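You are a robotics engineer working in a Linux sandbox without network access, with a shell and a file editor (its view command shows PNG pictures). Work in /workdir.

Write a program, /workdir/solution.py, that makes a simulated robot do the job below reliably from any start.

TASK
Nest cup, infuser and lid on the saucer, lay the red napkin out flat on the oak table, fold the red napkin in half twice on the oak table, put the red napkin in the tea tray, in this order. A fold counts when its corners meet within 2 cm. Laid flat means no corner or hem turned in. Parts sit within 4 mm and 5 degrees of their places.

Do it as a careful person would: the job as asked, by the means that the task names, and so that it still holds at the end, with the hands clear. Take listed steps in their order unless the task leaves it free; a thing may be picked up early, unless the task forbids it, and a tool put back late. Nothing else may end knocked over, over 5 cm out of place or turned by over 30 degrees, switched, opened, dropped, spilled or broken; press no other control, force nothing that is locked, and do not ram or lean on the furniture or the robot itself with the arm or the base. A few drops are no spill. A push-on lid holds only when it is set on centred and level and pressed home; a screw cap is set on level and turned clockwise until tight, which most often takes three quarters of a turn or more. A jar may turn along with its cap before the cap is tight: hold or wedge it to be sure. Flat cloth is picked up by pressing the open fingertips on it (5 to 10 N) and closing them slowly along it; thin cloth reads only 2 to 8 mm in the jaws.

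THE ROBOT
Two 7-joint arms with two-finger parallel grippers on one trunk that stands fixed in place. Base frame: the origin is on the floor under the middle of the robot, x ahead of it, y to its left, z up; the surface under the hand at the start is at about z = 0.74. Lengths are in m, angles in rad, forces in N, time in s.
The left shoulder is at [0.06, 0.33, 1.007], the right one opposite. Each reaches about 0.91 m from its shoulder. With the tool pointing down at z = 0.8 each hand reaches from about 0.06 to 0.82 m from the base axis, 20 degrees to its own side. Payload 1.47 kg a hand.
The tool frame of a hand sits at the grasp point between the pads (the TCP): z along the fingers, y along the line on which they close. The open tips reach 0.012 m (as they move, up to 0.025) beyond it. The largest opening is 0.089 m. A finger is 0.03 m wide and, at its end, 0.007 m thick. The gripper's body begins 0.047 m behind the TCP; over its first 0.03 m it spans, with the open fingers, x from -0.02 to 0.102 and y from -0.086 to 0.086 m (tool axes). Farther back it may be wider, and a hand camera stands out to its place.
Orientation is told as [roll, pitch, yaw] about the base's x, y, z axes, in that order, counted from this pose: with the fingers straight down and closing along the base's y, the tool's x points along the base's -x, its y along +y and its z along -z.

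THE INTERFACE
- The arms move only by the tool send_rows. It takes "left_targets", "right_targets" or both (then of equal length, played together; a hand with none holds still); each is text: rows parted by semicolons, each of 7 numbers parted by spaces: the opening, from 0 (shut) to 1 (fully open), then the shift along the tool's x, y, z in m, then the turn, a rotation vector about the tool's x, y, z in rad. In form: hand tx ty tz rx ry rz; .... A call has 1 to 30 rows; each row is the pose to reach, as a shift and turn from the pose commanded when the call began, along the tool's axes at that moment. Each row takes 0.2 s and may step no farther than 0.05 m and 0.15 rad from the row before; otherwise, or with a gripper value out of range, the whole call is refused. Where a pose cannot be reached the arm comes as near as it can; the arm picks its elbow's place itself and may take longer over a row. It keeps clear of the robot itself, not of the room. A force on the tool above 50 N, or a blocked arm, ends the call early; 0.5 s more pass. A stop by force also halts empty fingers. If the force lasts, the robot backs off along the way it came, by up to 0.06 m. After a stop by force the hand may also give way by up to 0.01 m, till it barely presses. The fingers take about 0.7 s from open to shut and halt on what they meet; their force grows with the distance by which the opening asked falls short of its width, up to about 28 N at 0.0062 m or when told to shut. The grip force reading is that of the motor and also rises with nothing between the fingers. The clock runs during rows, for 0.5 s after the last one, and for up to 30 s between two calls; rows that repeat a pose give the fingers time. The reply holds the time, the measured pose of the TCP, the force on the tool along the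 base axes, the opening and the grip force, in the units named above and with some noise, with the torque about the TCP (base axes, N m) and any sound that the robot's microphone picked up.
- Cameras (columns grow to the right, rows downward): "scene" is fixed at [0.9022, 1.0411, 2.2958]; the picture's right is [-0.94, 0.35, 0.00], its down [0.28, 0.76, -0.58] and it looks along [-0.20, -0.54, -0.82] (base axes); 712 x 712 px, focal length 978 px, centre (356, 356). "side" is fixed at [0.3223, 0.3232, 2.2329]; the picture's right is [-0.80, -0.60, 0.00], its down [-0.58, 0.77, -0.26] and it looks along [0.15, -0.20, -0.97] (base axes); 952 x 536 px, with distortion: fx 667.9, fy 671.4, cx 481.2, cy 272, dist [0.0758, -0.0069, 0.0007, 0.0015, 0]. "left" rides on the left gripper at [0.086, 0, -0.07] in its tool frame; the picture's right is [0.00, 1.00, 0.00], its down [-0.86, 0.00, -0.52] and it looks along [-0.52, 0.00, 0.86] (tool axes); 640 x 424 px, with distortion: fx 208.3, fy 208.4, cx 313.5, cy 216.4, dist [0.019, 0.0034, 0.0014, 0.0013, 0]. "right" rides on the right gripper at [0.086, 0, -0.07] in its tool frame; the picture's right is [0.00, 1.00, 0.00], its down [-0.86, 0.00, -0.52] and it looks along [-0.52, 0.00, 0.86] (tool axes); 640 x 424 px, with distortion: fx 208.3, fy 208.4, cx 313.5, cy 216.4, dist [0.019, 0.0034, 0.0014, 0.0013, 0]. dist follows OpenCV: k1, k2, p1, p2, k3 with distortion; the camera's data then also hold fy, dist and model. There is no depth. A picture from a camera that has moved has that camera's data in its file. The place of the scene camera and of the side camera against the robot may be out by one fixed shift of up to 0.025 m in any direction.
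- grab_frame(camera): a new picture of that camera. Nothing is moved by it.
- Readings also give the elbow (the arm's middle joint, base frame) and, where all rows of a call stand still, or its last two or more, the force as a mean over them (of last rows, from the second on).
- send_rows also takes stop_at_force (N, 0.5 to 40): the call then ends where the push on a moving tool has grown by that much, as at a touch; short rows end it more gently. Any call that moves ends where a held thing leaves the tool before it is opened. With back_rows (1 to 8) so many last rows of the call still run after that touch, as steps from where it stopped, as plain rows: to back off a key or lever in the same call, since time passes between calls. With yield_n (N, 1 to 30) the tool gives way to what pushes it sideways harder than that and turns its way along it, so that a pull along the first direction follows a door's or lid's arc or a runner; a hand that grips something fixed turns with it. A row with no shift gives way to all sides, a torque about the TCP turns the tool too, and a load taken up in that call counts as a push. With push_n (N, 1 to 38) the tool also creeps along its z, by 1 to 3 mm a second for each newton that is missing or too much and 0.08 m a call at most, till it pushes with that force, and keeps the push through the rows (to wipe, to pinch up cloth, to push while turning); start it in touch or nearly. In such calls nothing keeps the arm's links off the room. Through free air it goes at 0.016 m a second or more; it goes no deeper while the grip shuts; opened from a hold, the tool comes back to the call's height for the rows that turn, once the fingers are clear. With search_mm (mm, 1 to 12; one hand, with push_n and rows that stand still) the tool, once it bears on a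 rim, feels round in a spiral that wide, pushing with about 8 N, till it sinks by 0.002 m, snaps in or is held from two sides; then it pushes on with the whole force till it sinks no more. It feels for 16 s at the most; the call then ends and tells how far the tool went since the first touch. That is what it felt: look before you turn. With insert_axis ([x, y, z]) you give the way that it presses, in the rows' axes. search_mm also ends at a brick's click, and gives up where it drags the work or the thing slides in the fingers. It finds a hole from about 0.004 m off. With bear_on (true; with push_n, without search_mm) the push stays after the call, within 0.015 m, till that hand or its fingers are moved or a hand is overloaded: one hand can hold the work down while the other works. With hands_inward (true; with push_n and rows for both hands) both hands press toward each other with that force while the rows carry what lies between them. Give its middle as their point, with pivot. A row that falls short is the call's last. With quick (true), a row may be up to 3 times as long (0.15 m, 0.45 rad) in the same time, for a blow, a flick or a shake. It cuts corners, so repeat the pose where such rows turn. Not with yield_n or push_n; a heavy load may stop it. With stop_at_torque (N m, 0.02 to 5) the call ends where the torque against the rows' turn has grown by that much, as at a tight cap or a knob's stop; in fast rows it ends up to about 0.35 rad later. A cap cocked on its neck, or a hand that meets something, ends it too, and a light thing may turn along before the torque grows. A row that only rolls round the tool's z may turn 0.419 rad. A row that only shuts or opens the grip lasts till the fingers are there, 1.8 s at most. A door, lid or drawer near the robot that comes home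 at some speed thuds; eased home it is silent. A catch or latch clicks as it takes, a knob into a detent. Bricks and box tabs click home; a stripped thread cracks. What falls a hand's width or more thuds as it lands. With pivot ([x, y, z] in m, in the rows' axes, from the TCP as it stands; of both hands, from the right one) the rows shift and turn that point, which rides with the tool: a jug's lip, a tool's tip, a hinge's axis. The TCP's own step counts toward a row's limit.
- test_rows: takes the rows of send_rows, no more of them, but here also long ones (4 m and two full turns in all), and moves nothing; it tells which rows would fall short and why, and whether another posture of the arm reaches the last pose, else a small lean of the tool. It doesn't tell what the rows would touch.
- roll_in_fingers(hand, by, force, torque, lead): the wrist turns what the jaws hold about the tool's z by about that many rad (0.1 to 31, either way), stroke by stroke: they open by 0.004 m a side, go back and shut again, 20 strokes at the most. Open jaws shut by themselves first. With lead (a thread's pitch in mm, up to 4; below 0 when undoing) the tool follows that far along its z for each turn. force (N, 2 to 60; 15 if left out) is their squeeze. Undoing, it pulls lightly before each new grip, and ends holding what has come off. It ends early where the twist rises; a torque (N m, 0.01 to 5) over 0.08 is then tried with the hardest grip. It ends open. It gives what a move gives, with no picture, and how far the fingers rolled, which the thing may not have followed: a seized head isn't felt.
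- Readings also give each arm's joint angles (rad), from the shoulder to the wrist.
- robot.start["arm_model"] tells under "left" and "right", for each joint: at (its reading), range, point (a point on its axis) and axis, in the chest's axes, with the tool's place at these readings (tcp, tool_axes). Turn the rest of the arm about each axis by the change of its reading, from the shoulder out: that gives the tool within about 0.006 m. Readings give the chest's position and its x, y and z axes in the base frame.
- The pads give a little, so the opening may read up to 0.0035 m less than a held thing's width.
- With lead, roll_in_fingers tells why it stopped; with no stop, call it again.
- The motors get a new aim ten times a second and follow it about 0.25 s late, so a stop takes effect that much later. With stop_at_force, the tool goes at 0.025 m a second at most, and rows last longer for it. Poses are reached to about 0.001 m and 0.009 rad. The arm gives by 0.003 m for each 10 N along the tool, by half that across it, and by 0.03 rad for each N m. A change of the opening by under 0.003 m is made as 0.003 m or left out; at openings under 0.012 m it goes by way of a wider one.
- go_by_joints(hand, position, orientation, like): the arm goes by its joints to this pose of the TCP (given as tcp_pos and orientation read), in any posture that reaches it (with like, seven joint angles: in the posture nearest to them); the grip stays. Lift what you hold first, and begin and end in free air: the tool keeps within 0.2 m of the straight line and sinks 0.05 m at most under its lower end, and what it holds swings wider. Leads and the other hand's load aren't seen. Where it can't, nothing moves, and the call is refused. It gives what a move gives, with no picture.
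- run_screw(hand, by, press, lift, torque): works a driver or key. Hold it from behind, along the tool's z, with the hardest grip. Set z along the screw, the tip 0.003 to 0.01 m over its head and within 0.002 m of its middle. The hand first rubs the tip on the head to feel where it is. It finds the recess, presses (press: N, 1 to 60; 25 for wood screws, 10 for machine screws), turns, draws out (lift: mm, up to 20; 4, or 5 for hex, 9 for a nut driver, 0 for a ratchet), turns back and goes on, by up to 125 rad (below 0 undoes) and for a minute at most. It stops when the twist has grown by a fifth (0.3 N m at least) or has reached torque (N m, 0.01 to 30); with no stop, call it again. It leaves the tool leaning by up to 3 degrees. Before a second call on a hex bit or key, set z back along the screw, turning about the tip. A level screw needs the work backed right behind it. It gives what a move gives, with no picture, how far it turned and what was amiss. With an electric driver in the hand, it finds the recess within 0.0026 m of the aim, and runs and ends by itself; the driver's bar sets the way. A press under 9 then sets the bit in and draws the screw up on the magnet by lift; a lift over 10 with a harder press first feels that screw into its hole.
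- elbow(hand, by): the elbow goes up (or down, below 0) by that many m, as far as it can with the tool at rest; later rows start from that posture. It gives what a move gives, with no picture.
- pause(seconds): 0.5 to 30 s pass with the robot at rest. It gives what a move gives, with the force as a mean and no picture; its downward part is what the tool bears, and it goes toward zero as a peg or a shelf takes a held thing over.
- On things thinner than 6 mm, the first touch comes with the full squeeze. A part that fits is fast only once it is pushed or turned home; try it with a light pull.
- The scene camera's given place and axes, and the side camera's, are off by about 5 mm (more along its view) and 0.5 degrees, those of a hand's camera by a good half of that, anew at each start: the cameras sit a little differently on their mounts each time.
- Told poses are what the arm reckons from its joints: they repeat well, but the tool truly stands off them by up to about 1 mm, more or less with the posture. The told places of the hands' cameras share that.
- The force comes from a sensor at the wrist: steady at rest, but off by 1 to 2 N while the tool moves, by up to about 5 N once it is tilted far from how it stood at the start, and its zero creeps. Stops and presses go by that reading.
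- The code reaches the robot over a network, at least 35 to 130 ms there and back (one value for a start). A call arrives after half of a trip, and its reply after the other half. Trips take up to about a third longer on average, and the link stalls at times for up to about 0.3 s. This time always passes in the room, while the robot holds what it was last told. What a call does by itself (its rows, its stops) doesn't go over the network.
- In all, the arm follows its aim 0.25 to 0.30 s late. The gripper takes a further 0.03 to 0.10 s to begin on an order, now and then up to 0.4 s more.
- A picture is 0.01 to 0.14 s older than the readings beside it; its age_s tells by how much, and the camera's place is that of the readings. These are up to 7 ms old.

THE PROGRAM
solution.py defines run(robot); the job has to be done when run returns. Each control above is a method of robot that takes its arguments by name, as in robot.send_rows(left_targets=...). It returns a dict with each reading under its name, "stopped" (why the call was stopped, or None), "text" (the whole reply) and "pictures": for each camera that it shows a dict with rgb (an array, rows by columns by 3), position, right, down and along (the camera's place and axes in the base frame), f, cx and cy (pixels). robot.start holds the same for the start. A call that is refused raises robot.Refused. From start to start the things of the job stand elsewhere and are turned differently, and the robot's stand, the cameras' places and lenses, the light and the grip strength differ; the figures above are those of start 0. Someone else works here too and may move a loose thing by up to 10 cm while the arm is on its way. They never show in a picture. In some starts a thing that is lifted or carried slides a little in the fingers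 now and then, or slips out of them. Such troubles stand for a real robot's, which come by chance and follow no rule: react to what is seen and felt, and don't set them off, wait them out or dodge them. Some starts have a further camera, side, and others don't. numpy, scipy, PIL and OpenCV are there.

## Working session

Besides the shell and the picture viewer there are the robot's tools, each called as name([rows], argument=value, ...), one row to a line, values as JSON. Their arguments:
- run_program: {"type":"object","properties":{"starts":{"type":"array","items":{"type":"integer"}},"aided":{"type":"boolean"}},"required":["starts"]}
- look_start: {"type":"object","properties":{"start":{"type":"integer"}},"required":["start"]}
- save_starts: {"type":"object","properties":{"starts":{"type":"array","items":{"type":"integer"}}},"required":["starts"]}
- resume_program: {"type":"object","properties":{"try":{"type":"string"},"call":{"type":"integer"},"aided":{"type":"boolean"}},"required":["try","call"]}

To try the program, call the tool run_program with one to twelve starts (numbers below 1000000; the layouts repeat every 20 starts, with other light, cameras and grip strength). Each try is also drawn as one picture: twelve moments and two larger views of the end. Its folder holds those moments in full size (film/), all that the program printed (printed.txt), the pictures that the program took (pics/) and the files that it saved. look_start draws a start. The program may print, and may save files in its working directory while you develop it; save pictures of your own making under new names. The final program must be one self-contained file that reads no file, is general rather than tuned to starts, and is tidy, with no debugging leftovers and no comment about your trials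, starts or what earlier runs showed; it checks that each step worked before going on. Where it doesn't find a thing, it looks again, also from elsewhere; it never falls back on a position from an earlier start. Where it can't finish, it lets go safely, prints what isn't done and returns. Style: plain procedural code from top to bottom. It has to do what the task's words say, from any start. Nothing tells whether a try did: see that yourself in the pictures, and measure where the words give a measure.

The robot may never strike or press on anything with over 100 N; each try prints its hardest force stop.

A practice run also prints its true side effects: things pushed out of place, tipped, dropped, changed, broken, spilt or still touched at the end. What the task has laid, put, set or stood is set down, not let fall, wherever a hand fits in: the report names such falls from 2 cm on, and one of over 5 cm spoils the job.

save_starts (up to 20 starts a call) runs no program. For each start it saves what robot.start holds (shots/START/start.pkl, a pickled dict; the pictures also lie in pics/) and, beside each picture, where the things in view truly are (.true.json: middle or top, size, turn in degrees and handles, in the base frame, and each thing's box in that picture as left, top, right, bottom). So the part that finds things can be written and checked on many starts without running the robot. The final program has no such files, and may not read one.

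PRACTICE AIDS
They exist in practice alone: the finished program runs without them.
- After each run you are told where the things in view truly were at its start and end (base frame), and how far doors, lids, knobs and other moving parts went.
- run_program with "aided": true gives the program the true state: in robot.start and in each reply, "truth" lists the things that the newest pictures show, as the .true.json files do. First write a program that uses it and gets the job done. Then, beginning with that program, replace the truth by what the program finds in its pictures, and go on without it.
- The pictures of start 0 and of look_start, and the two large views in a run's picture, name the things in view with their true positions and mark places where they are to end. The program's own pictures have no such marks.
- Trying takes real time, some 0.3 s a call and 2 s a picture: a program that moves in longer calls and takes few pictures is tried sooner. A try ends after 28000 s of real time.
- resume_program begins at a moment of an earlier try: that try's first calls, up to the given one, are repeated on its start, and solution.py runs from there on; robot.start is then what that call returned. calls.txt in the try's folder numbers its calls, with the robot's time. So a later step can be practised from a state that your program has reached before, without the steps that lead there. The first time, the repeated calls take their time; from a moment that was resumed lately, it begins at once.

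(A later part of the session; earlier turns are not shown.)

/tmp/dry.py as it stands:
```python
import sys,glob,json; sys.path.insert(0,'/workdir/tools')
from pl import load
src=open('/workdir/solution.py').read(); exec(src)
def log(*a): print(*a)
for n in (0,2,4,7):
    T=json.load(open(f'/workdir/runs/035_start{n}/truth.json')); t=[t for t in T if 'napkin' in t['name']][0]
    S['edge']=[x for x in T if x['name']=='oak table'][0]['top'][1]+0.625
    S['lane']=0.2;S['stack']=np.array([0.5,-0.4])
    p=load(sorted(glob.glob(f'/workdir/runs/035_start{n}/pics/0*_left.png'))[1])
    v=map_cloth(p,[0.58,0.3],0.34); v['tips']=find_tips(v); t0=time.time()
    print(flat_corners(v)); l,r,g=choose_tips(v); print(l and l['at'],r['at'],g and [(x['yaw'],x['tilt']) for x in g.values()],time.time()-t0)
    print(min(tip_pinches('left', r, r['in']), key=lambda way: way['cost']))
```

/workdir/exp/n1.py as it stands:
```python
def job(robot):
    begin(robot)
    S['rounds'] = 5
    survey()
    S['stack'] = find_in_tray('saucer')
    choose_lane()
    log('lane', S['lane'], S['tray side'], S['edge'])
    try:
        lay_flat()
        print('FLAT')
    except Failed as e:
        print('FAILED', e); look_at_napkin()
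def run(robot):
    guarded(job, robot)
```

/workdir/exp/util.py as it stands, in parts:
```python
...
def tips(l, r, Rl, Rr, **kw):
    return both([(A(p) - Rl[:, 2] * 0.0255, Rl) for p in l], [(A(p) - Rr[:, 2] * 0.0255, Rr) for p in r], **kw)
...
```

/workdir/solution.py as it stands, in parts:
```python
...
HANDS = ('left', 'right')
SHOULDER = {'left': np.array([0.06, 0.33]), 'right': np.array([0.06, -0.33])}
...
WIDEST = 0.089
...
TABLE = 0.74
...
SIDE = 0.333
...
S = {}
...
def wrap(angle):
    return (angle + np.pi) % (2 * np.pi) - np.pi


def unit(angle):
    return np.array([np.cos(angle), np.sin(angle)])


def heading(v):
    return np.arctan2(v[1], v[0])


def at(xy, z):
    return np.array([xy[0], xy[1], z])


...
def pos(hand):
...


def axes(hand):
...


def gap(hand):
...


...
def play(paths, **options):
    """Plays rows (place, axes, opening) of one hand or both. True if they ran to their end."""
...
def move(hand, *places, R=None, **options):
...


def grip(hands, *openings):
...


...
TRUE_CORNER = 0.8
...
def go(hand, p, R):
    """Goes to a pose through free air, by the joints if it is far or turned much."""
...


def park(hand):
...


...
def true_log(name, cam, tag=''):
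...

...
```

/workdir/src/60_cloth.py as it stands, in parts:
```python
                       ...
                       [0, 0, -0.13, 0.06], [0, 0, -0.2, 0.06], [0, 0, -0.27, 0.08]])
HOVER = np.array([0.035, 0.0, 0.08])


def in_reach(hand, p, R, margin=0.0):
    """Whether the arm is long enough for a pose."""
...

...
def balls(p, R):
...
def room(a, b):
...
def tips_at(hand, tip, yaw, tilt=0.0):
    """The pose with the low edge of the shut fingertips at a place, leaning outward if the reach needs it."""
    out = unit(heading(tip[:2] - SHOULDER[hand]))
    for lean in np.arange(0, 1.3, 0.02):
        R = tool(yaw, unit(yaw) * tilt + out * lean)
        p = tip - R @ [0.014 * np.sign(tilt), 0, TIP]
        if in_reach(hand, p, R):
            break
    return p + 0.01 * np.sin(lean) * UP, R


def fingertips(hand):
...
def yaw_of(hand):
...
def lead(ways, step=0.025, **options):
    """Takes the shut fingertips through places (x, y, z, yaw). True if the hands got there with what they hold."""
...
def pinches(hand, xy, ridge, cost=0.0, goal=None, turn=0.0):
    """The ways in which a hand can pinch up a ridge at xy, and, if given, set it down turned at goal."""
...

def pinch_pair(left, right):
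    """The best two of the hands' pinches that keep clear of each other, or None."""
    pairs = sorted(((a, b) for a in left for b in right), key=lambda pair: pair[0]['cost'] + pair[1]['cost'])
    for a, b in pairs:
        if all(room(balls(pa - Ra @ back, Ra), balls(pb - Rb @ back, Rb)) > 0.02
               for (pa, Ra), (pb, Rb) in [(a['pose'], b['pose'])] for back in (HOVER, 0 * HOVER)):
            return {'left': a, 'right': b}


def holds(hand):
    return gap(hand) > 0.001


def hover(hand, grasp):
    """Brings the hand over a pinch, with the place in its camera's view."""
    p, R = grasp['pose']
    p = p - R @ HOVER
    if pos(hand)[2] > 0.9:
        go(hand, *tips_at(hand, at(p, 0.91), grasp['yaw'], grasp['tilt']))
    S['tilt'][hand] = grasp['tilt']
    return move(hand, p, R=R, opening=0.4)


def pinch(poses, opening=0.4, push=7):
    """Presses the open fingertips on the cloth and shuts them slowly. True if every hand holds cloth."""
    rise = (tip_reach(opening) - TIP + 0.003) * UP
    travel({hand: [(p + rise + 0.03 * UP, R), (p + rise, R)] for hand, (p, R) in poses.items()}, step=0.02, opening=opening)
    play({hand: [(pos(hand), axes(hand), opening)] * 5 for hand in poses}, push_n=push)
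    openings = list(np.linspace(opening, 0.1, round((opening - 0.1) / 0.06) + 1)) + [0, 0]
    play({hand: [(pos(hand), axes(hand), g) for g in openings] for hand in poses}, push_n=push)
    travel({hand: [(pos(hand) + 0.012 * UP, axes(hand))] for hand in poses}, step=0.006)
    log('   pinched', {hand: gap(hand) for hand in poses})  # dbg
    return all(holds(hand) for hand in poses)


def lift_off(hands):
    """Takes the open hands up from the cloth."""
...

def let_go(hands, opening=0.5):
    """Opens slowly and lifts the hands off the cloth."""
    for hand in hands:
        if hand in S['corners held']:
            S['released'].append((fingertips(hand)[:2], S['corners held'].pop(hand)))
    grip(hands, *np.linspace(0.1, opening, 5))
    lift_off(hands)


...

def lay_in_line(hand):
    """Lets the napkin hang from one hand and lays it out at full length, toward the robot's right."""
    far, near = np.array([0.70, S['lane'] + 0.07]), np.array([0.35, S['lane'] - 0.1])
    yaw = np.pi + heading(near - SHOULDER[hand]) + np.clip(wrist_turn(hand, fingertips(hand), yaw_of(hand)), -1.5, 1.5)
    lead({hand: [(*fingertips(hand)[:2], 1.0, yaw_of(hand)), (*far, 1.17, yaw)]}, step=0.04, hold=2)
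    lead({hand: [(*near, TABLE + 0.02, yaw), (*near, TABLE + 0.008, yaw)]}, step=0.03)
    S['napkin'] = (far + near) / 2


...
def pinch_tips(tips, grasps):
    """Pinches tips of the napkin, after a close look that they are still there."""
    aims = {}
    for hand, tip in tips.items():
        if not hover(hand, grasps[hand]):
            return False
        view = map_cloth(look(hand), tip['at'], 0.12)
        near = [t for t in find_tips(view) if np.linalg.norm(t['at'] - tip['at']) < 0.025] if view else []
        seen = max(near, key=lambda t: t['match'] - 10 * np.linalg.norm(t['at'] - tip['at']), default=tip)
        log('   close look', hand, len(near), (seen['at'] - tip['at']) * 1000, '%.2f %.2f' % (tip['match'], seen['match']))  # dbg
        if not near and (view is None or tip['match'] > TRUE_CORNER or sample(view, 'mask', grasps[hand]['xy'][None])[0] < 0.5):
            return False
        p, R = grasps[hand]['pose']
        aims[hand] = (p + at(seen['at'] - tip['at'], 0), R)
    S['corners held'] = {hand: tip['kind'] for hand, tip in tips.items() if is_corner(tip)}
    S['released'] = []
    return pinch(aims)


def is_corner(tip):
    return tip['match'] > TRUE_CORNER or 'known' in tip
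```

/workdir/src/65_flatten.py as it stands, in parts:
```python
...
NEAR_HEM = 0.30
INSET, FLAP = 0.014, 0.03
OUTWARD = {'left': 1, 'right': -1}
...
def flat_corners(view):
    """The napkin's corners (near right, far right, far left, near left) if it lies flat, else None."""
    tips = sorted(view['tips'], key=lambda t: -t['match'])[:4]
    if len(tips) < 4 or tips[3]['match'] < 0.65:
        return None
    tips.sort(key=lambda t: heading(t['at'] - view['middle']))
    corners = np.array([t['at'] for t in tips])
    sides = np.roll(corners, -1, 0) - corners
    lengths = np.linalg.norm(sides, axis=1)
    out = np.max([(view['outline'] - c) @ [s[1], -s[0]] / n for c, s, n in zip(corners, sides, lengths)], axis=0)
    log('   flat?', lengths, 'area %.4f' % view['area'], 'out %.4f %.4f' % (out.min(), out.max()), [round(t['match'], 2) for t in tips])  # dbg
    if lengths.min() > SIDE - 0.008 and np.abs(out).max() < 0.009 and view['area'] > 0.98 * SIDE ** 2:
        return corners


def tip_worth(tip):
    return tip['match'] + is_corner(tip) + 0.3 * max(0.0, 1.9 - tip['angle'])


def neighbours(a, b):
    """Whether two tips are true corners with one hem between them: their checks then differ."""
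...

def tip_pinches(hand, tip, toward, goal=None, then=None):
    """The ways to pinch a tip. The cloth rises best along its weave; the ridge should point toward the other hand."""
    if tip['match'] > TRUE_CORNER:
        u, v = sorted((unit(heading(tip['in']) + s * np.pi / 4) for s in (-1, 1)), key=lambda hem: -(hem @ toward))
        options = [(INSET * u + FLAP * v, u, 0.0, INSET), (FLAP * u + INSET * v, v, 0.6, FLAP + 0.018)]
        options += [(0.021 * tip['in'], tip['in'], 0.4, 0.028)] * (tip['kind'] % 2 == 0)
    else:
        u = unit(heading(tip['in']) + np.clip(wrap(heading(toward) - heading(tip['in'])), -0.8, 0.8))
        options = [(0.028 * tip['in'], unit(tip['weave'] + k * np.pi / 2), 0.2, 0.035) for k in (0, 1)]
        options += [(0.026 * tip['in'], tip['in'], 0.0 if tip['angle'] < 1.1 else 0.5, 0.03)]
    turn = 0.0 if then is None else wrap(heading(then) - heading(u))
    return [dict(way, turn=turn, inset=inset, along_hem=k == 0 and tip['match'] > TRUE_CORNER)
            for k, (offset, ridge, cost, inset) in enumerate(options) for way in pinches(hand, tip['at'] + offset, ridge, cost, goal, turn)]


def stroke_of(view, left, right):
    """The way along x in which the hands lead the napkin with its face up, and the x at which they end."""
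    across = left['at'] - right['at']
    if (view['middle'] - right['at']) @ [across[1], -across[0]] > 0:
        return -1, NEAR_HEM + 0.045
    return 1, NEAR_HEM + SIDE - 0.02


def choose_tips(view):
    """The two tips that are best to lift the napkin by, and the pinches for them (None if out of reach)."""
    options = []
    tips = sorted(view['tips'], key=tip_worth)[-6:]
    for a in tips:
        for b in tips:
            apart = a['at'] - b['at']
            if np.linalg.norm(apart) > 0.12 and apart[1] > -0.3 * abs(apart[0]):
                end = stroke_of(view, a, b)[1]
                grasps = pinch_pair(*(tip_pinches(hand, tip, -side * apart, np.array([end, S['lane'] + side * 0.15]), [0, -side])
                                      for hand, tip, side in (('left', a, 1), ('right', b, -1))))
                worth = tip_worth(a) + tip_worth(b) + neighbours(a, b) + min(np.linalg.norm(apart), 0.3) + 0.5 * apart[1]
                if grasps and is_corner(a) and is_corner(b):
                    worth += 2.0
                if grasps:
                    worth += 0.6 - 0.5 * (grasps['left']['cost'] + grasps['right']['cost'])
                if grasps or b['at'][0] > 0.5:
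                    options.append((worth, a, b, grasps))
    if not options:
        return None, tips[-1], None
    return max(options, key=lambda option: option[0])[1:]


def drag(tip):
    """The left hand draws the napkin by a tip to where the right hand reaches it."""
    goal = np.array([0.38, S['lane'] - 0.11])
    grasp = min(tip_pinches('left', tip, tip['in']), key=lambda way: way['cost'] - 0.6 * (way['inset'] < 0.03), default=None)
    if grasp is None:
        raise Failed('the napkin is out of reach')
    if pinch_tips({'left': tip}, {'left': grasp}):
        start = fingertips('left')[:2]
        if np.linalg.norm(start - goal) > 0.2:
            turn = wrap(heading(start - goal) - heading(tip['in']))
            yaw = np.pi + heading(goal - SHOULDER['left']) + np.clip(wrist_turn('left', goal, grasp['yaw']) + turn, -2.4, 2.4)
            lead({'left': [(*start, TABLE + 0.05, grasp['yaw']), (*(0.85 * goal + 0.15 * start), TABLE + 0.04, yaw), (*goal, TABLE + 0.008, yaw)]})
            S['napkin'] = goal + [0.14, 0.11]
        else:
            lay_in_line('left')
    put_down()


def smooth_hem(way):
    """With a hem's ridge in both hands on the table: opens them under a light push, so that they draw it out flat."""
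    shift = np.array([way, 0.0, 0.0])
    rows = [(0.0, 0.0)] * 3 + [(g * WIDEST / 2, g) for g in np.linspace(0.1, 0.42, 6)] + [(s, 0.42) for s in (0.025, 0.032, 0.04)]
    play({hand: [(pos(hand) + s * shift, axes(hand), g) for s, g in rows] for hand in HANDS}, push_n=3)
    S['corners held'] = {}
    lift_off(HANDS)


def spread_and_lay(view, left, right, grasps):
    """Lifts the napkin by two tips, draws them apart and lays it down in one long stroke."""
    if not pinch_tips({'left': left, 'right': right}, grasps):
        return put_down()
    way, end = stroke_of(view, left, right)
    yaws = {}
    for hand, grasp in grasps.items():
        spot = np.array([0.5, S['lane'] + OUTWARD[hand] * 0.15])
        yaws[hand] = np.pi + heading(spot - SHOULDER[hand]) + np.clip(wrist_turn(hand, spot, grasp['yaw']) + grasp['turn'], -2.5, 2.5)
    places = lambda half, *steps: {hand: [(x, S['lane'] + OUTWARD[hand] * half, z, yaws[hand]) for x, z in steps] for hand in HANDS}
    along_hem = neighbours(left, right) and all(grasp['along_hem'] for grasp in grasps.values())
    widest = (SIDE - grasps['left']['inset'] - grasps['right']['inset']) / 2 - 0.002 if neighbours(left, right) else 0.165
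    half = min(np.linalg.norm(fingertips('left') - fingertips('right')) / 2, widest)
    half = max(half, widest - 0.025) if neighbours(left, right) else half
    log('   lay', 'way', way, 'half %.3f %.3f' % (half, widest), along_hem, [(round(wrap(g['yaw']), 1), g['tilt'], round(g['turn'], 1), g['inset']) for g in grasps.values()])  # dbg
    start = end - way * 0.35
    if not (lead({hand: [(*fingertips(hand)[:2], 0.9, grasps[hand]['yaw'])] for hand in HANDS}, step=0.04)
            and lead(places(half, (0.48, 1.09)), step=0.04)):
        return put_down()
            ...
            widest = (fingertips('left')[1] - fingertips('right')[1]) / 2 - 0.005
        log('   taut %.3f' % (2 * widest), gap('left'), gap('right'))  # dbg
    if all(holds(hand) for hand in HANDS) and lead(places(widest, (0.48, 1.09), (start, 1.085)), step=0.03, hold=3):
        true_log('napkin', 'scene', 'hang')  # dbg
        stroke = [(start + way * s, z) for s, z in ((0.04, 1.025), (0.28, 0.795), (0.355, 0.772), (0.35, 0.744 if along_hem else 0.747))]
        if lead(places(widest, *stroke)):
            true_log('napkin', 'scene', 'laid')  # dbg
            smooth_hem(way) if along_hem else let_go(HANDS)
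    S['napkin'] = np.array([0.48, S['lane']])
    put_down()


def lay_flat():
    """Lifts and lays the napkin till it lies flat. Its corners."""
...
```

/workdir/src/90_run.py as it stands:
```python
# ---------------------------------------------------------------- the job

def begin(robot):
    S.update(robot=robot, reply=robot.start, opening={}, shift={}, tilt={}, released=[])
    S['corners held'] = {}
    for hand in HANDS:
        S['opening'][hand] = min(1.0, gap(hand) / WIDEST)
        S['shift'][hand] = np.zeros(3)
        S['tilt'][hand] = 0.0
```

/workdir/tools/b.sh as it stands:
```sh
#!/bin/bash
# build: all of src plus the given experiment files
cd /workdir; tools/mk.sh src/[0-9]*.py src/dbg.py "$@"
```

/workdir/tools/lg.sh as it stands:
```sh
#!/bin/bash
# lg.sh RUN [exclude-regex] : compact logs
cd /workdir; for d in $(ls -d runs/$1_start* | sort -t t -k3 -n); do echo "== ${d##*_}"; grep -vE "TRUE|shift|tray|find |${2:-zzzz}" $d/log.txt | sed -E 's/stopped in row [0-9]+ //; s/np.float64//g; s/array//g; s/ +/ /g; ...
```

View /workdir/view/m.png

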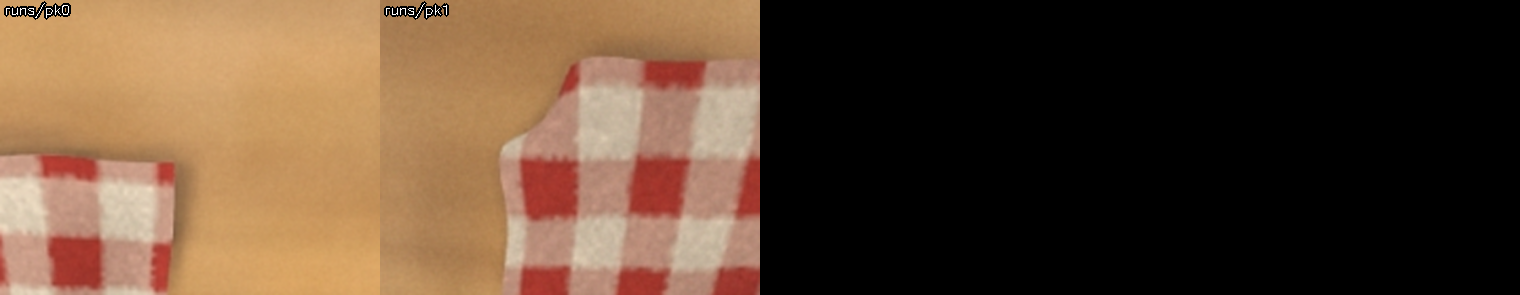

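```bash
cd /workdir && python3 - <<'E'
s=open('src/60_cloth.py').read()
a=s.index('def pinch_pair'); b=s.index('def holds')
s=s[:a]+'''def keep_apart(left, right):
    """Whether the hands, and the arms as seen from above, keep clear of each other at two poses."""
    arms = [np.linspace(SHOULDER[hand], (p - 0.247 * R[:, 2])[:2], 12) for hand, (p, R) in zip(HANDS, (left, right))]
    return (np.linalg.norm(arms[0][:, None] - arms[1], axis=-1).min() > 0.13
            and all(room(*(balls(p - R @ back, R) for p, R in (left, right))) > 0.02 for back in (HOVER, 0 * HOVER)))


def pinch_pair(left, right):
    """The best two of the hands' pinches that keep clear of each other, or None."""
    pairs = sorted(((a, b) for a in left for b in right), key=lambda pair: pair[0]['cost'] + pair[1]['cost'])
    return next(({'left': a, 'right': b} for a, b in pairs if keep_apart(a['pose'], b['pose'])), None)


'''+s[b:]
s=s.replace("return move(hand, p, R=R, opening=0.4)","return move(hand, p, R=R, opening=PINCH)")
s=s.replace("def pinch(poses, opening=0.4, push=7):","def pinch(poses, opening=PINCH, push=7):")
s=s.replace("HOVER = np.array([0.035, 0.0, 0.08])","HOVER = np.array([0.035, 0.0, 0.08])\nPINCH = 0.47")
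s=s.replace("        if in_reach(hand, p, R):\n            break\n    return p + 0.01","        if in_reach(hand, p, R, 0.008):\n            break\n    return p + 0.01")
a=s.index('def let_go'); b=s.index('def lay_in_line')
s=s[:a]+'''def unpinch(hands):
    """Opens the hands on the table under a light push, so that the fingers draw their ridges out flat again."""
    lead({hand: [(*fingertips(hand)[:2], TABLE + 0.004, yaw_of(hand))] for hand in hands}, step=0.01)
    steps = [(0.0, 0.0)] * 3 + [(g, 0.0) for g in np.linspace(0.1, PINCH + 0.03, 7)] + [(PINCH + 0.03, s) for s in (0.005, 0.01, 0.015)]
    rows = {}
    for hand in hands:
        held = S['held'].pop(hand, {})
        flap = held.get('flap', 0) * at(unit(heading(axes(hand)[:, 1])), 0)
        outward = flap + held.get('end', 0) * at(unit(heading(axes(hand)[:, 0])), 0) * (0.6 if len(hands) == 2 else 0)
        rows[hand] = [(pos(hand) + flap * g * WIDEST / 2 + outward * s, axes(hand), g) for g, s in steps]
        if 'kind' in held:
            S['released'].append(((fingertips(hand) + flap * 0.06)[:2], held['kind']))
    play(rows, push_n=3)
    lift_off(hands)


def put_down():
    """Lays whatever the hands hold on the table, drawn out, and lets go."""
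    for hand in HANDS:
        if S['opening'][hand] < 0.05 and not holds(hand):
            S['held'].pop(hand, None)
            grip([hand], PINCH)
            lift_off([hand])
            park(hand)
    hands = [hand for hand in HANDS if S['opening'][hand] < 0.05]
    if len(hands) == 1 and fingertips(hands[0])[2] > 0.85:
        lay_in_line(hands[0])
    if hands:
        unpinch(hands)


'''+s[b:]
s=s.replace("""    S['corners held'] = {hand: tip['kind'] for hand, tip in tips.items() if is_corner(tip)}
""","""    S['held'] = {hand: dict(grasps[hand], kind=tip['kind']) if is_corner(tip) else grasps[hand] for hand, tip in tips.items()}
""")
s=s.replace("""    aims = {}
    for hand, tip in tips.items():
""","""    aims = {}
    S['tried'] += [tip['at'] for tip in tips.values()]
    for hand, tip in tips.items():
""")
s=s.replace("""    S['released'] = []
    return pinch(aims)
""","""    S['released'] = []
    if not pinch(aims):
        return False
    S['tried'] = []
    return True
""")
open('src/60_cloth.py','w').write(s)

s=open('src/65_flatten.py').read()
s=s.replace("INSET, FLAP = 0.014, 0.03","INSET, FLAP = 0.012, 0.0416")
s=s.replace("""    if lengths.min() > SIDE - 0.008 and np.abs(out).max() < 0.009 and view['area'] > 0.98 * SIDE ** 2:
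""","""    if lengths.min() > SIDE - 0.011 and np.abs(out).max() < 0.008 and view['area'] > 0.975 * SIDE ** 2 and tips[3]['match'] > 0.75:
""").replace("tips[3]['match'] > 0.75","min(t['match'] for t in tips) > 0.75")
s=s.replace("""    return tip['match'] + is_corner(tip) + 0.3 * max(0.0, 1.9 - tip['angle'])
""","""    failures = sum(np.linalg.norm(tip['at'] - xy) < 0.02 for xy in S['tried'])
    return tip['match'] + is_corner(tip) + 0.3 * max(0.0, 1.9 - tip['angle']) - 0.8 * failures
""")
a=s.index('def tip_pinches'); b=s.index('def stroke_of')
s=s[:a]+'''def tip_pinches(hand, tip, toward, goal=None, then=None):
    """The ways to pinch a tip. The cloth rises best along its weave; the ridge should point toward the other hand."""
    if tip['match'] > TRUE_CORNER:
        u, v = sorted((unit(heading(tip['in']) + s * np.pi / 4) for s in (-1, 1)), key=lambda hem: -(hem @ toward))
        options = [(INSET * u + FLAP * v, u, -v, 0.0, INSET), (FLAP * u + INSET * v, v, -u, 0.6, FLAP + 0.021)]
    else:
        u = unit(heading(tip['in']) + np.clip(wrap(heading(toward) - heading(tip['in'])), -0.8, 0.8))
        options = [(0.035 * tip['in'], unit(tip['weave'] + k * np.pi / 2), -tip['in'], 0.2, 0.04) for k in (0, 1)]
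        options += [(0.03 * tip['in'], tip['in'], np.zeros(2), 0.0 if tip['angle'] < 1.1 else 0.5, 0.033)]
    turn = 0.0 if then is None else wrap(heading(then) - heading(u))
    return [dict(way, turn=turn, inset=inset, flap=np.sign(flap @ way['pose'][1][:2, 1]), end=np.sign(-offset @ way['pose'][1][:2, 0]))
            for offset, ridge, flap, cost, inset in options for way in pinches(hand, tip['at'] + offset, ridge, cost, goal, turn)]


'''+s[b:]
s=s.replace("return -1, NEAR_HEM + 0.045\n    return 1, NEAR_HEM + SIDE - 0.02","return -1, NEAR_HEM + 0.06\n    return 1, NEAR_HEM + SIDE - 0.05")
s=s.replace("if np.linalg.norm(apart) > 0.12 and apart[1] > -0.3 * abs(apart[0]):","diagonal = is_corner(a) and is_corner(b) and not neighbours(a, b)\n            if 0.12 < np.linalg.norm(apart) < SIDE + 0.012 and apart[1] > -0.3 * abs(apart[0]) and not diagonal:")
s=s.replace("""                if grasps and is_corner(a) and is_corner(b):
                    worth += 2.0
""","""                if grasps and neighbours(a, b):
                    worth += 2.0
""")
s=s.replace("grasp = min(tip_pinches('left', tip, tip['in']), key=lambda way: way['cost'] - 0.6 * (way['inset'] < 0.03), default=None)",
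 "ways = [way for side in (-1, 1) for way in tip_pinches('left', tip, unit(heading(tip['in']) + side * 0.7))]\n    grasp = min(ways, key=lambda way: way['cost'], default=None)")
a=s.index('def smooth_hem'); b=s.index('def spread_and_lay')
s=s[:a]+s[b:]
a=s.index("    along_hem = neighbours"); b=s.index("    S['napkin'] = np.array([0.48")
s=s[:a]+'''    half = np.linalg.norm(fingertips('left') - fingertips('right')) / 2
    if neighbours(left, right):
        half = (SIDE - grasps['left']['inset'] - grasps['right']['inset']) / 2 - 0.002
    log('   lay', 'way', way, 'half %.3f' % half, [(round(wrap(g['yaw']), 1), g['tilt'], round(g['turn'], 1), round(g['inset'], 3)) for g in grasps.values()])  # dbg
    start = end - way * 0.32
    if not (lead({hand: [(*fingertips(hand)[:2], 0.9, grasps[hand]['yaw'])] for hand in HANDS}, step=0.04)
            and lead(places(half, (0.48, 1.08)), step=0.04)):
        return put_down()
    if not neighbours(left, right) and half < 0.14:
        half = 0.14 if lead(places(0.14, (0.48, 1.08)), step=0.002, stop_at_force=2) else (fingertips('left') - fingertips('right'))[1] / 2 - 0.005
        log('   taut %.3f' % (2 * half), gap('left'), gap('right'))  # dbg
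    if all(holds(hand) for hand in HANDS) and lead(places(half, (0.48, 1.08), (start, 1.07)), step=0.03, hold=3):
        true_log('napkin', 'scene', 'hang')  # dbg
        lead(places(half, *[(start + way * s, z) for s, z in ((0.04, 1.01), (0.25, 0.80), (0.33, 0.78), (0.32, 0.75))]))
        true_log('napkin', 'scene', 'laid')  # dbg
'''+s[b:]
open('src/65_flatten.py','w').write(s)
s=open('src/90_run.py').read()
s=s.replace("released=[])\n    S['corners held'] = {}\n","held={}, released=[], tried=[])\n")
open('src/90_run.py','w').write(s)
s=open('exp/n1.py').read().replace("S['rounds'] = 5","S['rounds'] = 6")
s=s.replace("    try:\n        lay_flat()\n        print('FLAT')\n","""    global flat_corners
    old = flat_corners
    flat_corners = lambda view: log('FLAT') if old(view) is not None else None
    try:
        lay_flat()
""")
open('exp/n1.py','w').write(s)
E
tools/b.sh exp/n1.py; sed -i "s/S\['lane'\]=0.2;/S['lane']=0.2;S['tried']=[];/" /tmp/dry.py; python3 /tmp/dry.py | cut -c1-150 | grep -v "^  "; grep -n "let_go\|corners held\|smooth_hem" solution.py
```

```text
built
None
[0.5955 0.5245] [0.6873 0.283 ] None 0.012173891067504883
{'cost': np.float64(0.2413932333936436), 'pose': (array([0.7032, 0.3142, 0.7654]), array([[ 0.881 ,  0.4731,  0.    ],
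None
[0.5461 0.2731] [0.7157 0.118 ] [(np.float64(-1.3323703694871387), 0), (np.float64(4.6919548858730895), -0.5)] 0.03992581367492676
{'cost': np.float64(0.10222207976716491), 'pose': (array([0.6744, 0.1308, 0.7654]), array([[-0.0204, -0.9998,  0.    ],
None
[0.5673 0.5263] [0.6669 0.2675] None 0.027096271514892578
{'cost': np.float64(0.08588639111455514), 'pose': (array([0.6377, 0.2995, 0.7654]), array([[ 0.5227,  0.8525,  0.    ],
None
[0.475  0.4509] [0.64   0.3781] None 0.03397250175476074
{'cost': np.float64(0.24318168139918087), 'pose': (array([0.6054, 0.3728, 0.7654]), array([[ 0.8954, -0.4453,  0.    ],
```

run_program(starts=[0,2,4,7,10,16], aided=true)

```text
start 0: the program ran to its end; ended at 274 s after 152 calls; force stops 0; side effects: none; picture: runs/050_start0/film.png
truly, at the start (base frame, m): green cup middle [0.584, -0.339, 0.783], turned -108.0 degrees; steel infuser middle [0.48, -0.305, 0.777], turned -108.0 degrees; green lid middle [0.563, -0.227, 0.761], turned -108.0 degrees; red napkin middle [0.708, 0.429, 0.758], its own corners [[0.748, 0.464, 0.741], [0.803, 0.397, 0.744], [0.682, 0.284, 0.741], [0.596, 0.501, 0.741]], 32% lying open; oak table top [0.674, -0.085, 0.74], turned 90.0 degrees; tea tray top [0.538, -0.303, 0.746], turned 72.0 degrees; tea tray middle [0.538, -0.303, 0.751], turned 72.0 degrees; saucer middle [0.49, -0.453, 0.752], turned -108.0 degrees
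truly, at the end (base frame, m): green cup middle [0.584, -0.339, 0.783], turned -108.0 degrees; steel infuser middle [0.48, -0.305, 0.777], turned -108.0 degrees; green lid middle [0.563, -0.227, 0.761], turned -108.0 degrees; red napkin middle [0.452, 0.198, 0.742], its own corners [[0.285, 0.351, 0.745], [0.587, 0.369, 0.754], [0.63, 0.048, 0.742], [0.327, 0.043, 0.741]], 93% lying open; oak table top [0.674, -0.085, 0.74], turned 90.0 degrees; tea tray top [0.538, -0.303, 0.746], turned 72.0 degrees; saucer middle [0.49, -0.453, 0.752], turned -108.0 degrees; tea tray middle [0.538, -0.303, 0.751], turned 72.0 degrees
FAILED the napkin does not lie flat

start 2: the program ran to its end; ended at 310 s after 164 calls; force stops 0; side effects: none; picture: runs/050_start2/film.png
truly, at the start (base frame, m): green cup middle [0.485, -0.415, 0.783], turned -157.0 degrees; steel infuser middle [0.441, -0.314, 0.777], turned -157.0 degrees; green lid middle [0.555, -0.325, 0.761], turned -157.0 degrees; red napkin middle [0.663, 0.242, 0.758], its own corners [[0.692, 0.284, 0.741], [0.76, 0.246, 0.742], [0.719, 0.116, 0.741], [0.548, 0.272, 0.745]], 32% lying open; oak table top [0.624, -0.235, 0.74], turned 90.0 degrees; tea tray top [0.481, -0.357, 0.746], turned 23.0 degrees; tea tray middle [0.481, -0.357, 0.751], turned 23.0 degrees; saucer middle [0.336, -0.42, 0.752], turned -157.0 degrees
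truly, at the end (base frame, m): green cup middle [0.485, -0.415, 0.783], turned -157.0 degrees; steel infuser middle [0.441, -0.314, 0.777], turned -157.0 degrees; green lid middle [0.555, -0.325, 0.761], turned -157.0 degrees; red napkin middle [0.473, 0.121, 0.742], its own corners [[0.65, 0.263, 0.742], [0.595, -0.047, 0.741], [0.287, -0.008, 0.741], [0.364, 0.309, 0.754]], 93% lying open; oak table top [0.624, -0.235, 0.74], turned 90.0 degrees; tea tray top [0.481, -0.357, 0.746], turned 23.0 degrees; tea tray middle [0.481, -0.357, 0.751], turned 23.0 degrees; saucer middle [0.336, -0.42, 0.752], turned -157.0 degrees
FAILED the napkin does not lie flat

start 4: the program ran to its end; ended at 275 s after 155 calls; force stops 0; side effects: none; picture: runs/050_start4/film.png
truly, at the start (base frame, m): green cup middle [0.538, -0.135, 0.783], turned 17.0 degrees; steel infuser middle [0.571, -0.24, 0.777], turned 17.0 degrees; green lid middle [0.459, -0.218, 0.761], turned 17.0 degrees; red napkin middle [0.672, 0.414, 0.755], its own corners [[0.716, 0.432, 0.742], [0.757, 0.375, 0.741], [0.666, 0.261, 0.741], [0.569, 0.518, 0.741]], 36% lying open; oak table top [0.674, -0.085, 0.74], turned 90.0 degrees; tea tray top [0.535, -0.194, 0.746], turned -163.0 degrees; tea tray middle [0.535, -0.194, 0.751], turned -163.0 degrees; saucer middle [0.686, -0.146, 0.752], turned 17.0 degrees
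truly, at the end (base frame, m): green cup middle [0.538, -0.135, 0.783], turned 17.0 degrees; steel infuser middle [0.571, -0.24, 0.777], turned 17.0 degrees; green lid middle [0.459, -0.218, 0.761], turned 17.0 degrees; red napkin middle [0.438, 0.246, 0.742], its own corners [[0.598, 0.41, 0.741], [0.598, 0.087, 0.75], [0.315, 0.084, 0.741], [0.271, 0.412, 0.741]], 92% lying open; oak table top [0.674, -0.085, 0.74], turned 90.0 degrees; tea tray top [0.535, -0.194, 0.746], turned -163.0 degrees; tea tray middle [0.535, -0.194, 0.751], turned -163.0 degrees
FAILED the napkin does not lie flat

start 7: the program ran to its end; ended at 280 s after 157 calls; force stops 0; side effects: none; picture: runs/050_start7/film.png
truly, at the start (base frame, m): green cup middle [0.436, -0.163, 0.783], turned 116.0 degrees; steel infuser middle [0.535, -0.115, 0.777], turned 116.0 degrees; green lid middle [0.529, -0.229, 0.761], turned 116.0 degrees; red napkin middle [0.588, 0.434, 0.76], its own corners [[0.614, 0.461, 0.741], [0.67, 0.45, 0.776], [0.641, 0.376, 0.747], [0.487, 0.445, 0.741]], 24% lying open; oak table top [0.624, -0.085, 0.74], turned 90.0 degrees; tea tray top [0.494, -0.157, 0.746], turned -64.0 degrees; saucer middle [0.425, -0.014, 0.752], turned 116.0 degrees
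truly, at the end (base frame, m): green cup middle [0.436, -0.163, 0.783], turned 116.0 degrees; steel infuser middle [0.535, -0.115, 0.777], turned 116.0 degrees; green lid middle [0.529, -0.229, 0.761], turned 116.0 degrees; red napkin middle [0.506, 0.331, 0.744], its own corners [[0.34, 0.49, 0.741], [0.673, 0.492, 0.743], [0.667, 0.167, 0.742], [0.38, 0.222, 0.749]], 90% lying open; oak table top [0.624, -0.085, 0.74], turned 90.0 degrees; tea tray top [0.494, -0.157, 0.746], turned -64.0 degrees; tea tray middle [0.494, -0.157, 0.751], turned -64.0 degrees
FAILED the napkin does not lie flat

start 10: the program ran to its end; ended at 289 s after 159 calls; force stops 0; side effects: none; picture: runs/050_start10/film.png
truly, at the start (base frame, m): green cup middle [0.55, -0.225, 0.783], turned 9.0 degrees; steel infuser middle [0.567, -0.333, 0.777], turned 9.0 degrees; green lid middle [0.46, -0.295, 0.761], turned 9.0 degrees; red napkin middle [0.658, 0.286, 0.76], its own corners [[0.709, 0.285, 0.741], [0.733, 0.219, 0.741], [0.632, 0.209, 0.741], [0.619, 0.426, 0.741]], 28% lying open; oak table top [0.674, -0.185, 0.74], turned 90.0 degrees; tea tray top [0.539, -0.282, 0.746], turned -171.0 degrees; tea tray middle [0.539, -0.282, 0.751], turned -171.0 degrees; saucer middle [0.695, -0.257, 0.752], turned 9.0 degrees
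truly, at the end (base frame, m): green cup middle [0.55, -0.225, 0.783], turned 9.0 degrees; steel infuser middle [0.567, -0.333, 0.777], turned 9.0 degrees; green lid middle [0.46, -0.295, 0.761], turned 9.0 degrees; red napkin middle [0.462, 0.088, 0.746], its own corners [[0.343, 0.082, 0.751], [0.54, 0.109, 0.742], [0.656, 0.188, 0.741], [0.481, 0.058, 0.742]], 41% lying open; oak table top [0.674, -0.185, 0.74], turned 90.0 degrees; tea tray top [0.539, -0.282, 0.746], turned -171.0 degrees; tea tray middle [0.539, -0.282, 0.751], turned -171.0 degrees; saucer middle [0.695, -0.257, 0.752], turned 9.0 degrees
FAILED the napkin does not lie flat

start 16: the program ran to its end; ended at 253 s after 141 calls; force stops 0; side effects: none; picture: runs/050_start16/film.png
truly, at the start (base frame, m): green cup middle [0.439, -0.069, 0.783], turned 75.0 degrees; steel infuser middle [0.545, -0.098, 0.777], turned 75.0 degrees; green lid middle [0.466, -0.18, 0.761], turned 75.0 degrees; red napkin middle [0.625, 0.385, 0.756], its own corners [[0.659, 0.438, 0.74], [0.722, 0.393, 0.747], [0.698, 0.253, 0.741], [0.494, 0.433, 0.741]], 34% lying open; oak table top [0.624, -0.085, 0.74], turned 90.0 degrees; tea tray top [0.487, -0.103, 0.746], turned -105.0 degrees; tea tray middle [0.487, -0.103, 0.751], turned -105.0 degrees; saucer middle [0.529, 0.049, 0.752], turned 75.0 degrees
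truly, at the end (base frame, m): green cup middle [0.439, -0.069, 0.783], turned 75.0 degrees; steel infuser middle [0.545, -0.098, 0.777], turned 75.0 degrees; green lid middle [0.466, -0.18, 0.761], turned 75.0 degrees; red napkin middle [0.429, 0.355, 0.746], its own corners [[0.608, 0.482, 0.745], [0.522, 0.179, 0.741], [0.355, 0.242, 0.741], [0.302, 0.477, 0.741]], 73% lying open; oak table top [0.624, -0.085, 0.74], turned 90.0 degrees; tea tray top [0.487, -0.103, 0.746], turned -105.0 degrees; tea tray middle [0.487, -0.103, 0.751], turned -105.0 degrees
FAILED the napkin does not lie flat
```

```bash
cd /workdir && tools/lg.sh 050 "lane|close look|pinched .*0\.002[0-9]?, .*0\.002|taut" 110; python3 tools/vs.py 050 220 7
```

```text
== start0
 29.3 34 drag [0.5926, 0.5215], 0.9, 0 [0.6823, 0.2856], 0.52, 0
 47.2 73 pinched {'left': 0.0021}
 62.2 113 flat? [0.328 0.1212 0.0545 0.3986] area 0.0667 out -0.0181 0.1762 [0.92, 0.96, 0.69, 0.81]
 62.2 113 pair [0.655, 0.16 ], 0.96, 1 [0.3535, 0.0309], 0.92, 0
 80.5 147 lay way 1 half 0.152 [-2.8, 0, 1.2, 0.012, -2.9, 0, 1.3, 0.012]
 106.1 231 pair [0.345 , 0.3784], 0.93, 2 [0.3563, 0.0517], 0.64, 0
 127.9 278 pinched {'left': 0.0, 'right': 0.0016}
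 146.7 320 pair [0.3254, 0.3478], 0.84, 2 [0.3572, 0.0368], 0.55, 0
 164.6 349 lay way -1 half 0.136 [1.7, 0, -0.1, 0.012, -2.4, 0, -0.1, 0.04]
 169.6 368 stop: right hand: the force on the tool changed by as muc {'left': [0.4799, 0.3417, 1.1059], 'right
 190.6 425 flat? [0.3031 0.3357 0.3114 0.3225] area 0.1038 out -0.0059 0.0142 [0.67, 0.93, 0.88, 0.85]
 190.6 425 pair [0.2782, 0.3206], 0.85, 2 [0.3514, 0.0065], 0.67, 0
 208.2 456 lay way -1 half 0.143 [1.8, 0, -0.2, 0.012, -1.5, 0, -0.2, 0.04]
 234.2 521 pair [0.574 , 0.3785], 0.96, 1 [0.6085, 0.0459], 0.94, 0
 256.6 563 pinched {'left': 0.0, 'right': 0.0016}
== start2
 27.3 31 pair [0.5445, 0.2707], 0.97, 3 [0.714 , 0.1169], 0.94, 0
 50.6 87 pinched {'left': 0.0, 'right': 0.0012}
 62.2 121 stop: out of reach {'right': [0.7027, 0.1317, 0.7745]}
 70.6 135 flat? [0.1567 0.1963 0.2121 0.1215] area 0.0360 out -0.0147 0.0712 [0.67, 0.66, 0.75, 0.85]
 70.6 135 pair [0.544 , 0.2659], 0.85, 3 [0.7092, 0.1096], 0.66, 0
 94.8 197 lay way -1 half 0.139 [-1.2, 0, -0.4, 0.012, -1.8, -0.5, -0.8, 0.04]
 120.6 280 flat? [0.2852 0.3249 0.3273 0.3263] area 0.1010 out -0.0140 0.0127 [0.9, 0.96, 0.97, 0.95]
 120.6 280 pair [0.596 , 0.2781], 0.97, 2 [ 0.6378, -0.0441], 0.96, 1
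 143.0 326 pinched {'left': 0.0021, 'right': 0.0015}
 143.0 326 lay way 1 half 0.152 [1.7, 0, -0.1, 0.012, -1.4, 0, -0.2, 0.012]
 169.1 405 pair [0.3415, 0.2595], 0.97, 3 [ 0.3286, -0.0585], 0.91, 0
 189.3 447 pinched {'left': 0.0021, 'right': 0.0015}
 189.3 447 lay way -1 half 0.152 [1.6, 0, -0.1, 0.012, -1.6, 0, 0.1, 0.012]
 214.3 511 flat? [0.3046 0.3329 0.33 0.3287] area 0.1073 out -0.0042 0.0104 [0.89, 0.86, 0.97, 0.88]
 214.3 511 pair [0.2682, 0.2666], 0.88, 3 [ 0.2951, -0.061 ], 0.89, 0
 239.9 559 pinched {'left': 0.0015, 'right': 0.0024}
 239.9 559 lay way -1 half 0.152 [1.7, 0, -0.2, 0.012, -1.4, 0, -0.1, 0.012]
 265.8 624 flat? [0.3152 0.0284 0.3099 0.457 ] area 0.1006 out -0.0029 0.2016 [0.85, 0.69, 0.67, 0.97]
 265.8 624 pair [0.2735, 0.2328], 0.57, 3 [ 0.273, -0.058], 0.85, 0
 285.2 658 lay way -1 half 0.139 [2.8, 0, -0.4, 0.04, -1.8, 0, 0.2, 0.012]
== start4
 25.0 28 drag [0.5663, 0.5175], 0.81, 3 [0.6659, 0.2637], 0.95, 0
 36.8 53 pinched {'left': 0.0121}
 51.3 90 pair [0.4767, 0.4307], 0.9, 3 [0.3425, 0.1331], 0.82, 0
 70.8 137 lay way -1 half 0.152 [-2.4, 0, 0.8, 0.012, -1.8, 0, 0.2, 0.012]
 94.1 214 pair [0.6016, 0.3892], 0.93, 2 [0.5575, 0.0697], 0.94, 1
 113.5 262 pinched {'left': 0.0015, 'right': 0.002}
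 113.5 262 lay way 1 half 0.152 [-1.7, 0, 0.2, 0.012, -1.7, 0, 0.1, 0.012]
 137.8 332 pair [0.3532, 0.4254], 0.94, 3 [0.3295, 0.0946], 0.93, 0
 159.6 382 lay way -1 half 0.152 [-1.6, 0, 0.1, 0.012, -1.7, 0, 0.1, 0.012]
 182.6 447 pair [0.5998, 0.4369], 0.93, 2 [0.6063, 0.106 ], 0.88, 1
 205.2 489 pinched {'left': 0.0015, 'right': 0.0015}
 205.2 489 lay way 1 half 0.152 [-1.5, 0, -0.1, 0.012, -1.6, 0, -0.0, 0.012]
 228.8 550 pair [0.3575, 0.4306], 0.9, 3 [0.3345, 0.1009], 0.95, 0
 250.2 590 lay way -1 half 0.152 [-1.6, 0, 0.0, 0.012, -1.6, 0, 0.0, 0.012]
== start7
 24.2 28 drag [0.4695, 0.45 ], 0.9, 0 [0.642 , 0.3776], 0.66, 0
 41.2 81 pinched {'left': 0.0}
 50.8 98 pair [0.6011, 0.5307], 0.54, 1 [0.5438, 0.3168], 0.64, 2
 72.7 175 pinched {'left': 0.0029, 'right': 0.0032}
 72.7 175 lay way -1 half 0.071 [2.7, 0, 0.3, 0.04, -2.4, -0.65, 0.3, 0.04]
 79.3 224 stop: right hand: the force on the tool changed by as mu {'left': [0.4805, 0.4087, 1.1051], 'right':
 100.1 308 pair [0.584 , 0.2922], 0.97, 1 [0.3563, 0.214 ], 0.32, 0
 119.6 365 pinched {'left': 0.002, 'right': 0.0032}
 119.6 365 lay way 1 half 0.099 [-2.8, 0, 1.2, 0.012, -2.6, -0.35, 1.2, 0.033]
 149.8 466 pair [0.3555, 0.3823], 0.85, 2 [0.4716, 0.1297], 0.64, 2
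 170.6 504 lay way -1 half 0.125 [2.1, 0, -0.5, 0.012, -2.7, 0, -0.1, 0.04]
 175.1 517 stop: right hand: the force on the tool changed by as muc {'left': [0.48 , 0.449 , 1.1058], 'right'
 196.4 562 flat? [0.2987 0.3291 0.3032 0.3004] area 0.0979 out -0.0086 0.0157 [0.69, 0.98, 0.97, 0.67]
 196.4 562 pair [0.5721, 0.5002], 0.97, 1 [0.648, 0.18 ], 0.98, 0
 217.8 600 pinched {'left': 0.002, 'right': 0.0016}
 217.8 600 lay way 1 half 0.152 [-1.4, 0, -0.2, 0.012, -1.4, -0.5, -0.2, 0.012]
 241.8 649 flat? [0.2969 0.3342 0.3316 0.3249] area 0.1071 out -0.0055 0.0185 [0.69, 0.82, 0.97, 0.93]
 241.8 649 pair [0.6705, 0.4889], 0.97, 1 [0.6505, 0.1553], 0.82, 0
 257.0 670 pinched {'left': 0.002, 'right': 0.0016}
 257.0 670 lay way 1 half 0.152 [-1.6, 0, 0.0, 0.012, -1.6, -0.35, 0.0, 0.012]
== start10
 27.7 31 drag [0.6172, 0.4243], 0.81, 3 [0.7299, 0.2198], 0.39, 1
 43.7 85 pinched {'left': 0.002}
 59.1 131 pair [0.5812, 0.205 ], 0.96, 3 [ 0.4939, -0.0242], 0.63, 2
 79.0 209 lay way 1 half 0.104 [-1.8, 0, 0.3, 0.012, -2.1, 0, 0.4, 0.04]
 84.6 243 stop: right hand: the force on the tool changed by as muc {'left': [0.4809, 0.2402, 1.1042], 'right'
 104.8 316 pair [0.3434, 0.2743], 0.96, 0 [0.667 , 0.2373], 0.97, 3
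 127.8 361 lay way 1 half 0.127 [3.1, 0, -1.5, 0.012, -1.7, -0.65, -1.4, 0.063]
 153.8 432 pair [0.6664, 0.2513], 0.9, 0 [ 0.593 , -0.0661], 0.94, 3
 167.9 454 lay way 1 half 0.152 [-1.9, 0, 0.3, 0.012, -1.9, 0, 0.3, 0.012]
 193.9 514 flat? [0.3272 0.3235 0.2983 0.3275] area 0.1027 out -0.0159 0.0163 [0.94, 0.89, 0.81, 0.66]
 193.9 514 pair [ 0.3323, -0.025 ], 0.94, 2 [ 0.6595, -0.0217], 0.89, 3
 210.3 545 pinched {'left': 0.0015, 'right': 0.0024}
 210.3 545 lay way -1 half 0.152 [3.1, 0, -1.5, 0.012, -3.0, 0, -1.7, 0.012]
 238.3 620 flat? [0.3038 0.3013 0.3274 0.3243] area 0.0948 out -0.0769 0.0165 [0.7, 0.92, 0.67, 0.91]
 238.3 620 pair [0.2777, 0.2779], 0.91, 2 [ 0.2775, -0.0463], 0.7, 3
 259.4 658 pinched {'left': 0.002, 'right': 0.0011}
 259.4 658 lay way -1 half 0.139 [1.5, 0, 0.1, 0.012, -2.7, 0, 0.0, 0.04]
 265.7 675 stop: right hand: the held thing left the tool; the comm {'left': [0.6781, 0.2694, 1.095 ], 'right'
== start16
 25.1 28 drag [0.4937, 0.4349], 0.96, 3 [0.6957, 0.2562], 0.57, 0
 36.7 51 pinched {'left': 0.0021}
 52.1 97 pair [0.4588, 0.4457], 0.97, 3 [0.346 , 0.2216], 0.78, 0
 67.7 136 pinched {'left': 0.0016, 'right': 0.0021}
 67.7 136 lay way -1 half 0.102 [-2.2, 0, 0.6, 0.012, -1.7, 0, 0.5, 0.04]
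 97.4 238 pair [0.6179, 0.4973], 0.98, 2 [0.5715, 0.1747], 0.97, 1
 114.4 272 lay way 1 half 0.152 [-1.7, 0, 0.1, 0.012, -1.6, -0.35, 0.0, 0.012]
 141.2 351 flat? [0.3154 0.3313 0.2949 0.3292] area 0.1021 out -0.0181 0.0086 [0.83, 0.97, 0.87, 0.95]
 141.2 351 drag [0.6451, 0.5237], 0.87, 2 [0.6658, 0.1931], 0.97, 1
 154.2 377 pinched {'left': 0.0016}
 171.9 428 drag [0.3734, 0.5236], 0.95, 3 [0.6435, 0.3468], 0.86, 2
 182.8 448 pinched {'left': 0.0021}
 201.7 493 pair [0.3833, 0.4772], 0.42, 1 [0.273 , 0.2282], 0.78, 3
 224.2 547 lay way -1 half 0.112 [-2.1, 0, 0.4, 0.04, -2.2, 0, 0.5, 0.04]
 230.7 572 stop: left hand: the force on the tool changed by as much {'left': [0.48 , 0.4729, 1.1049], 'right'
```

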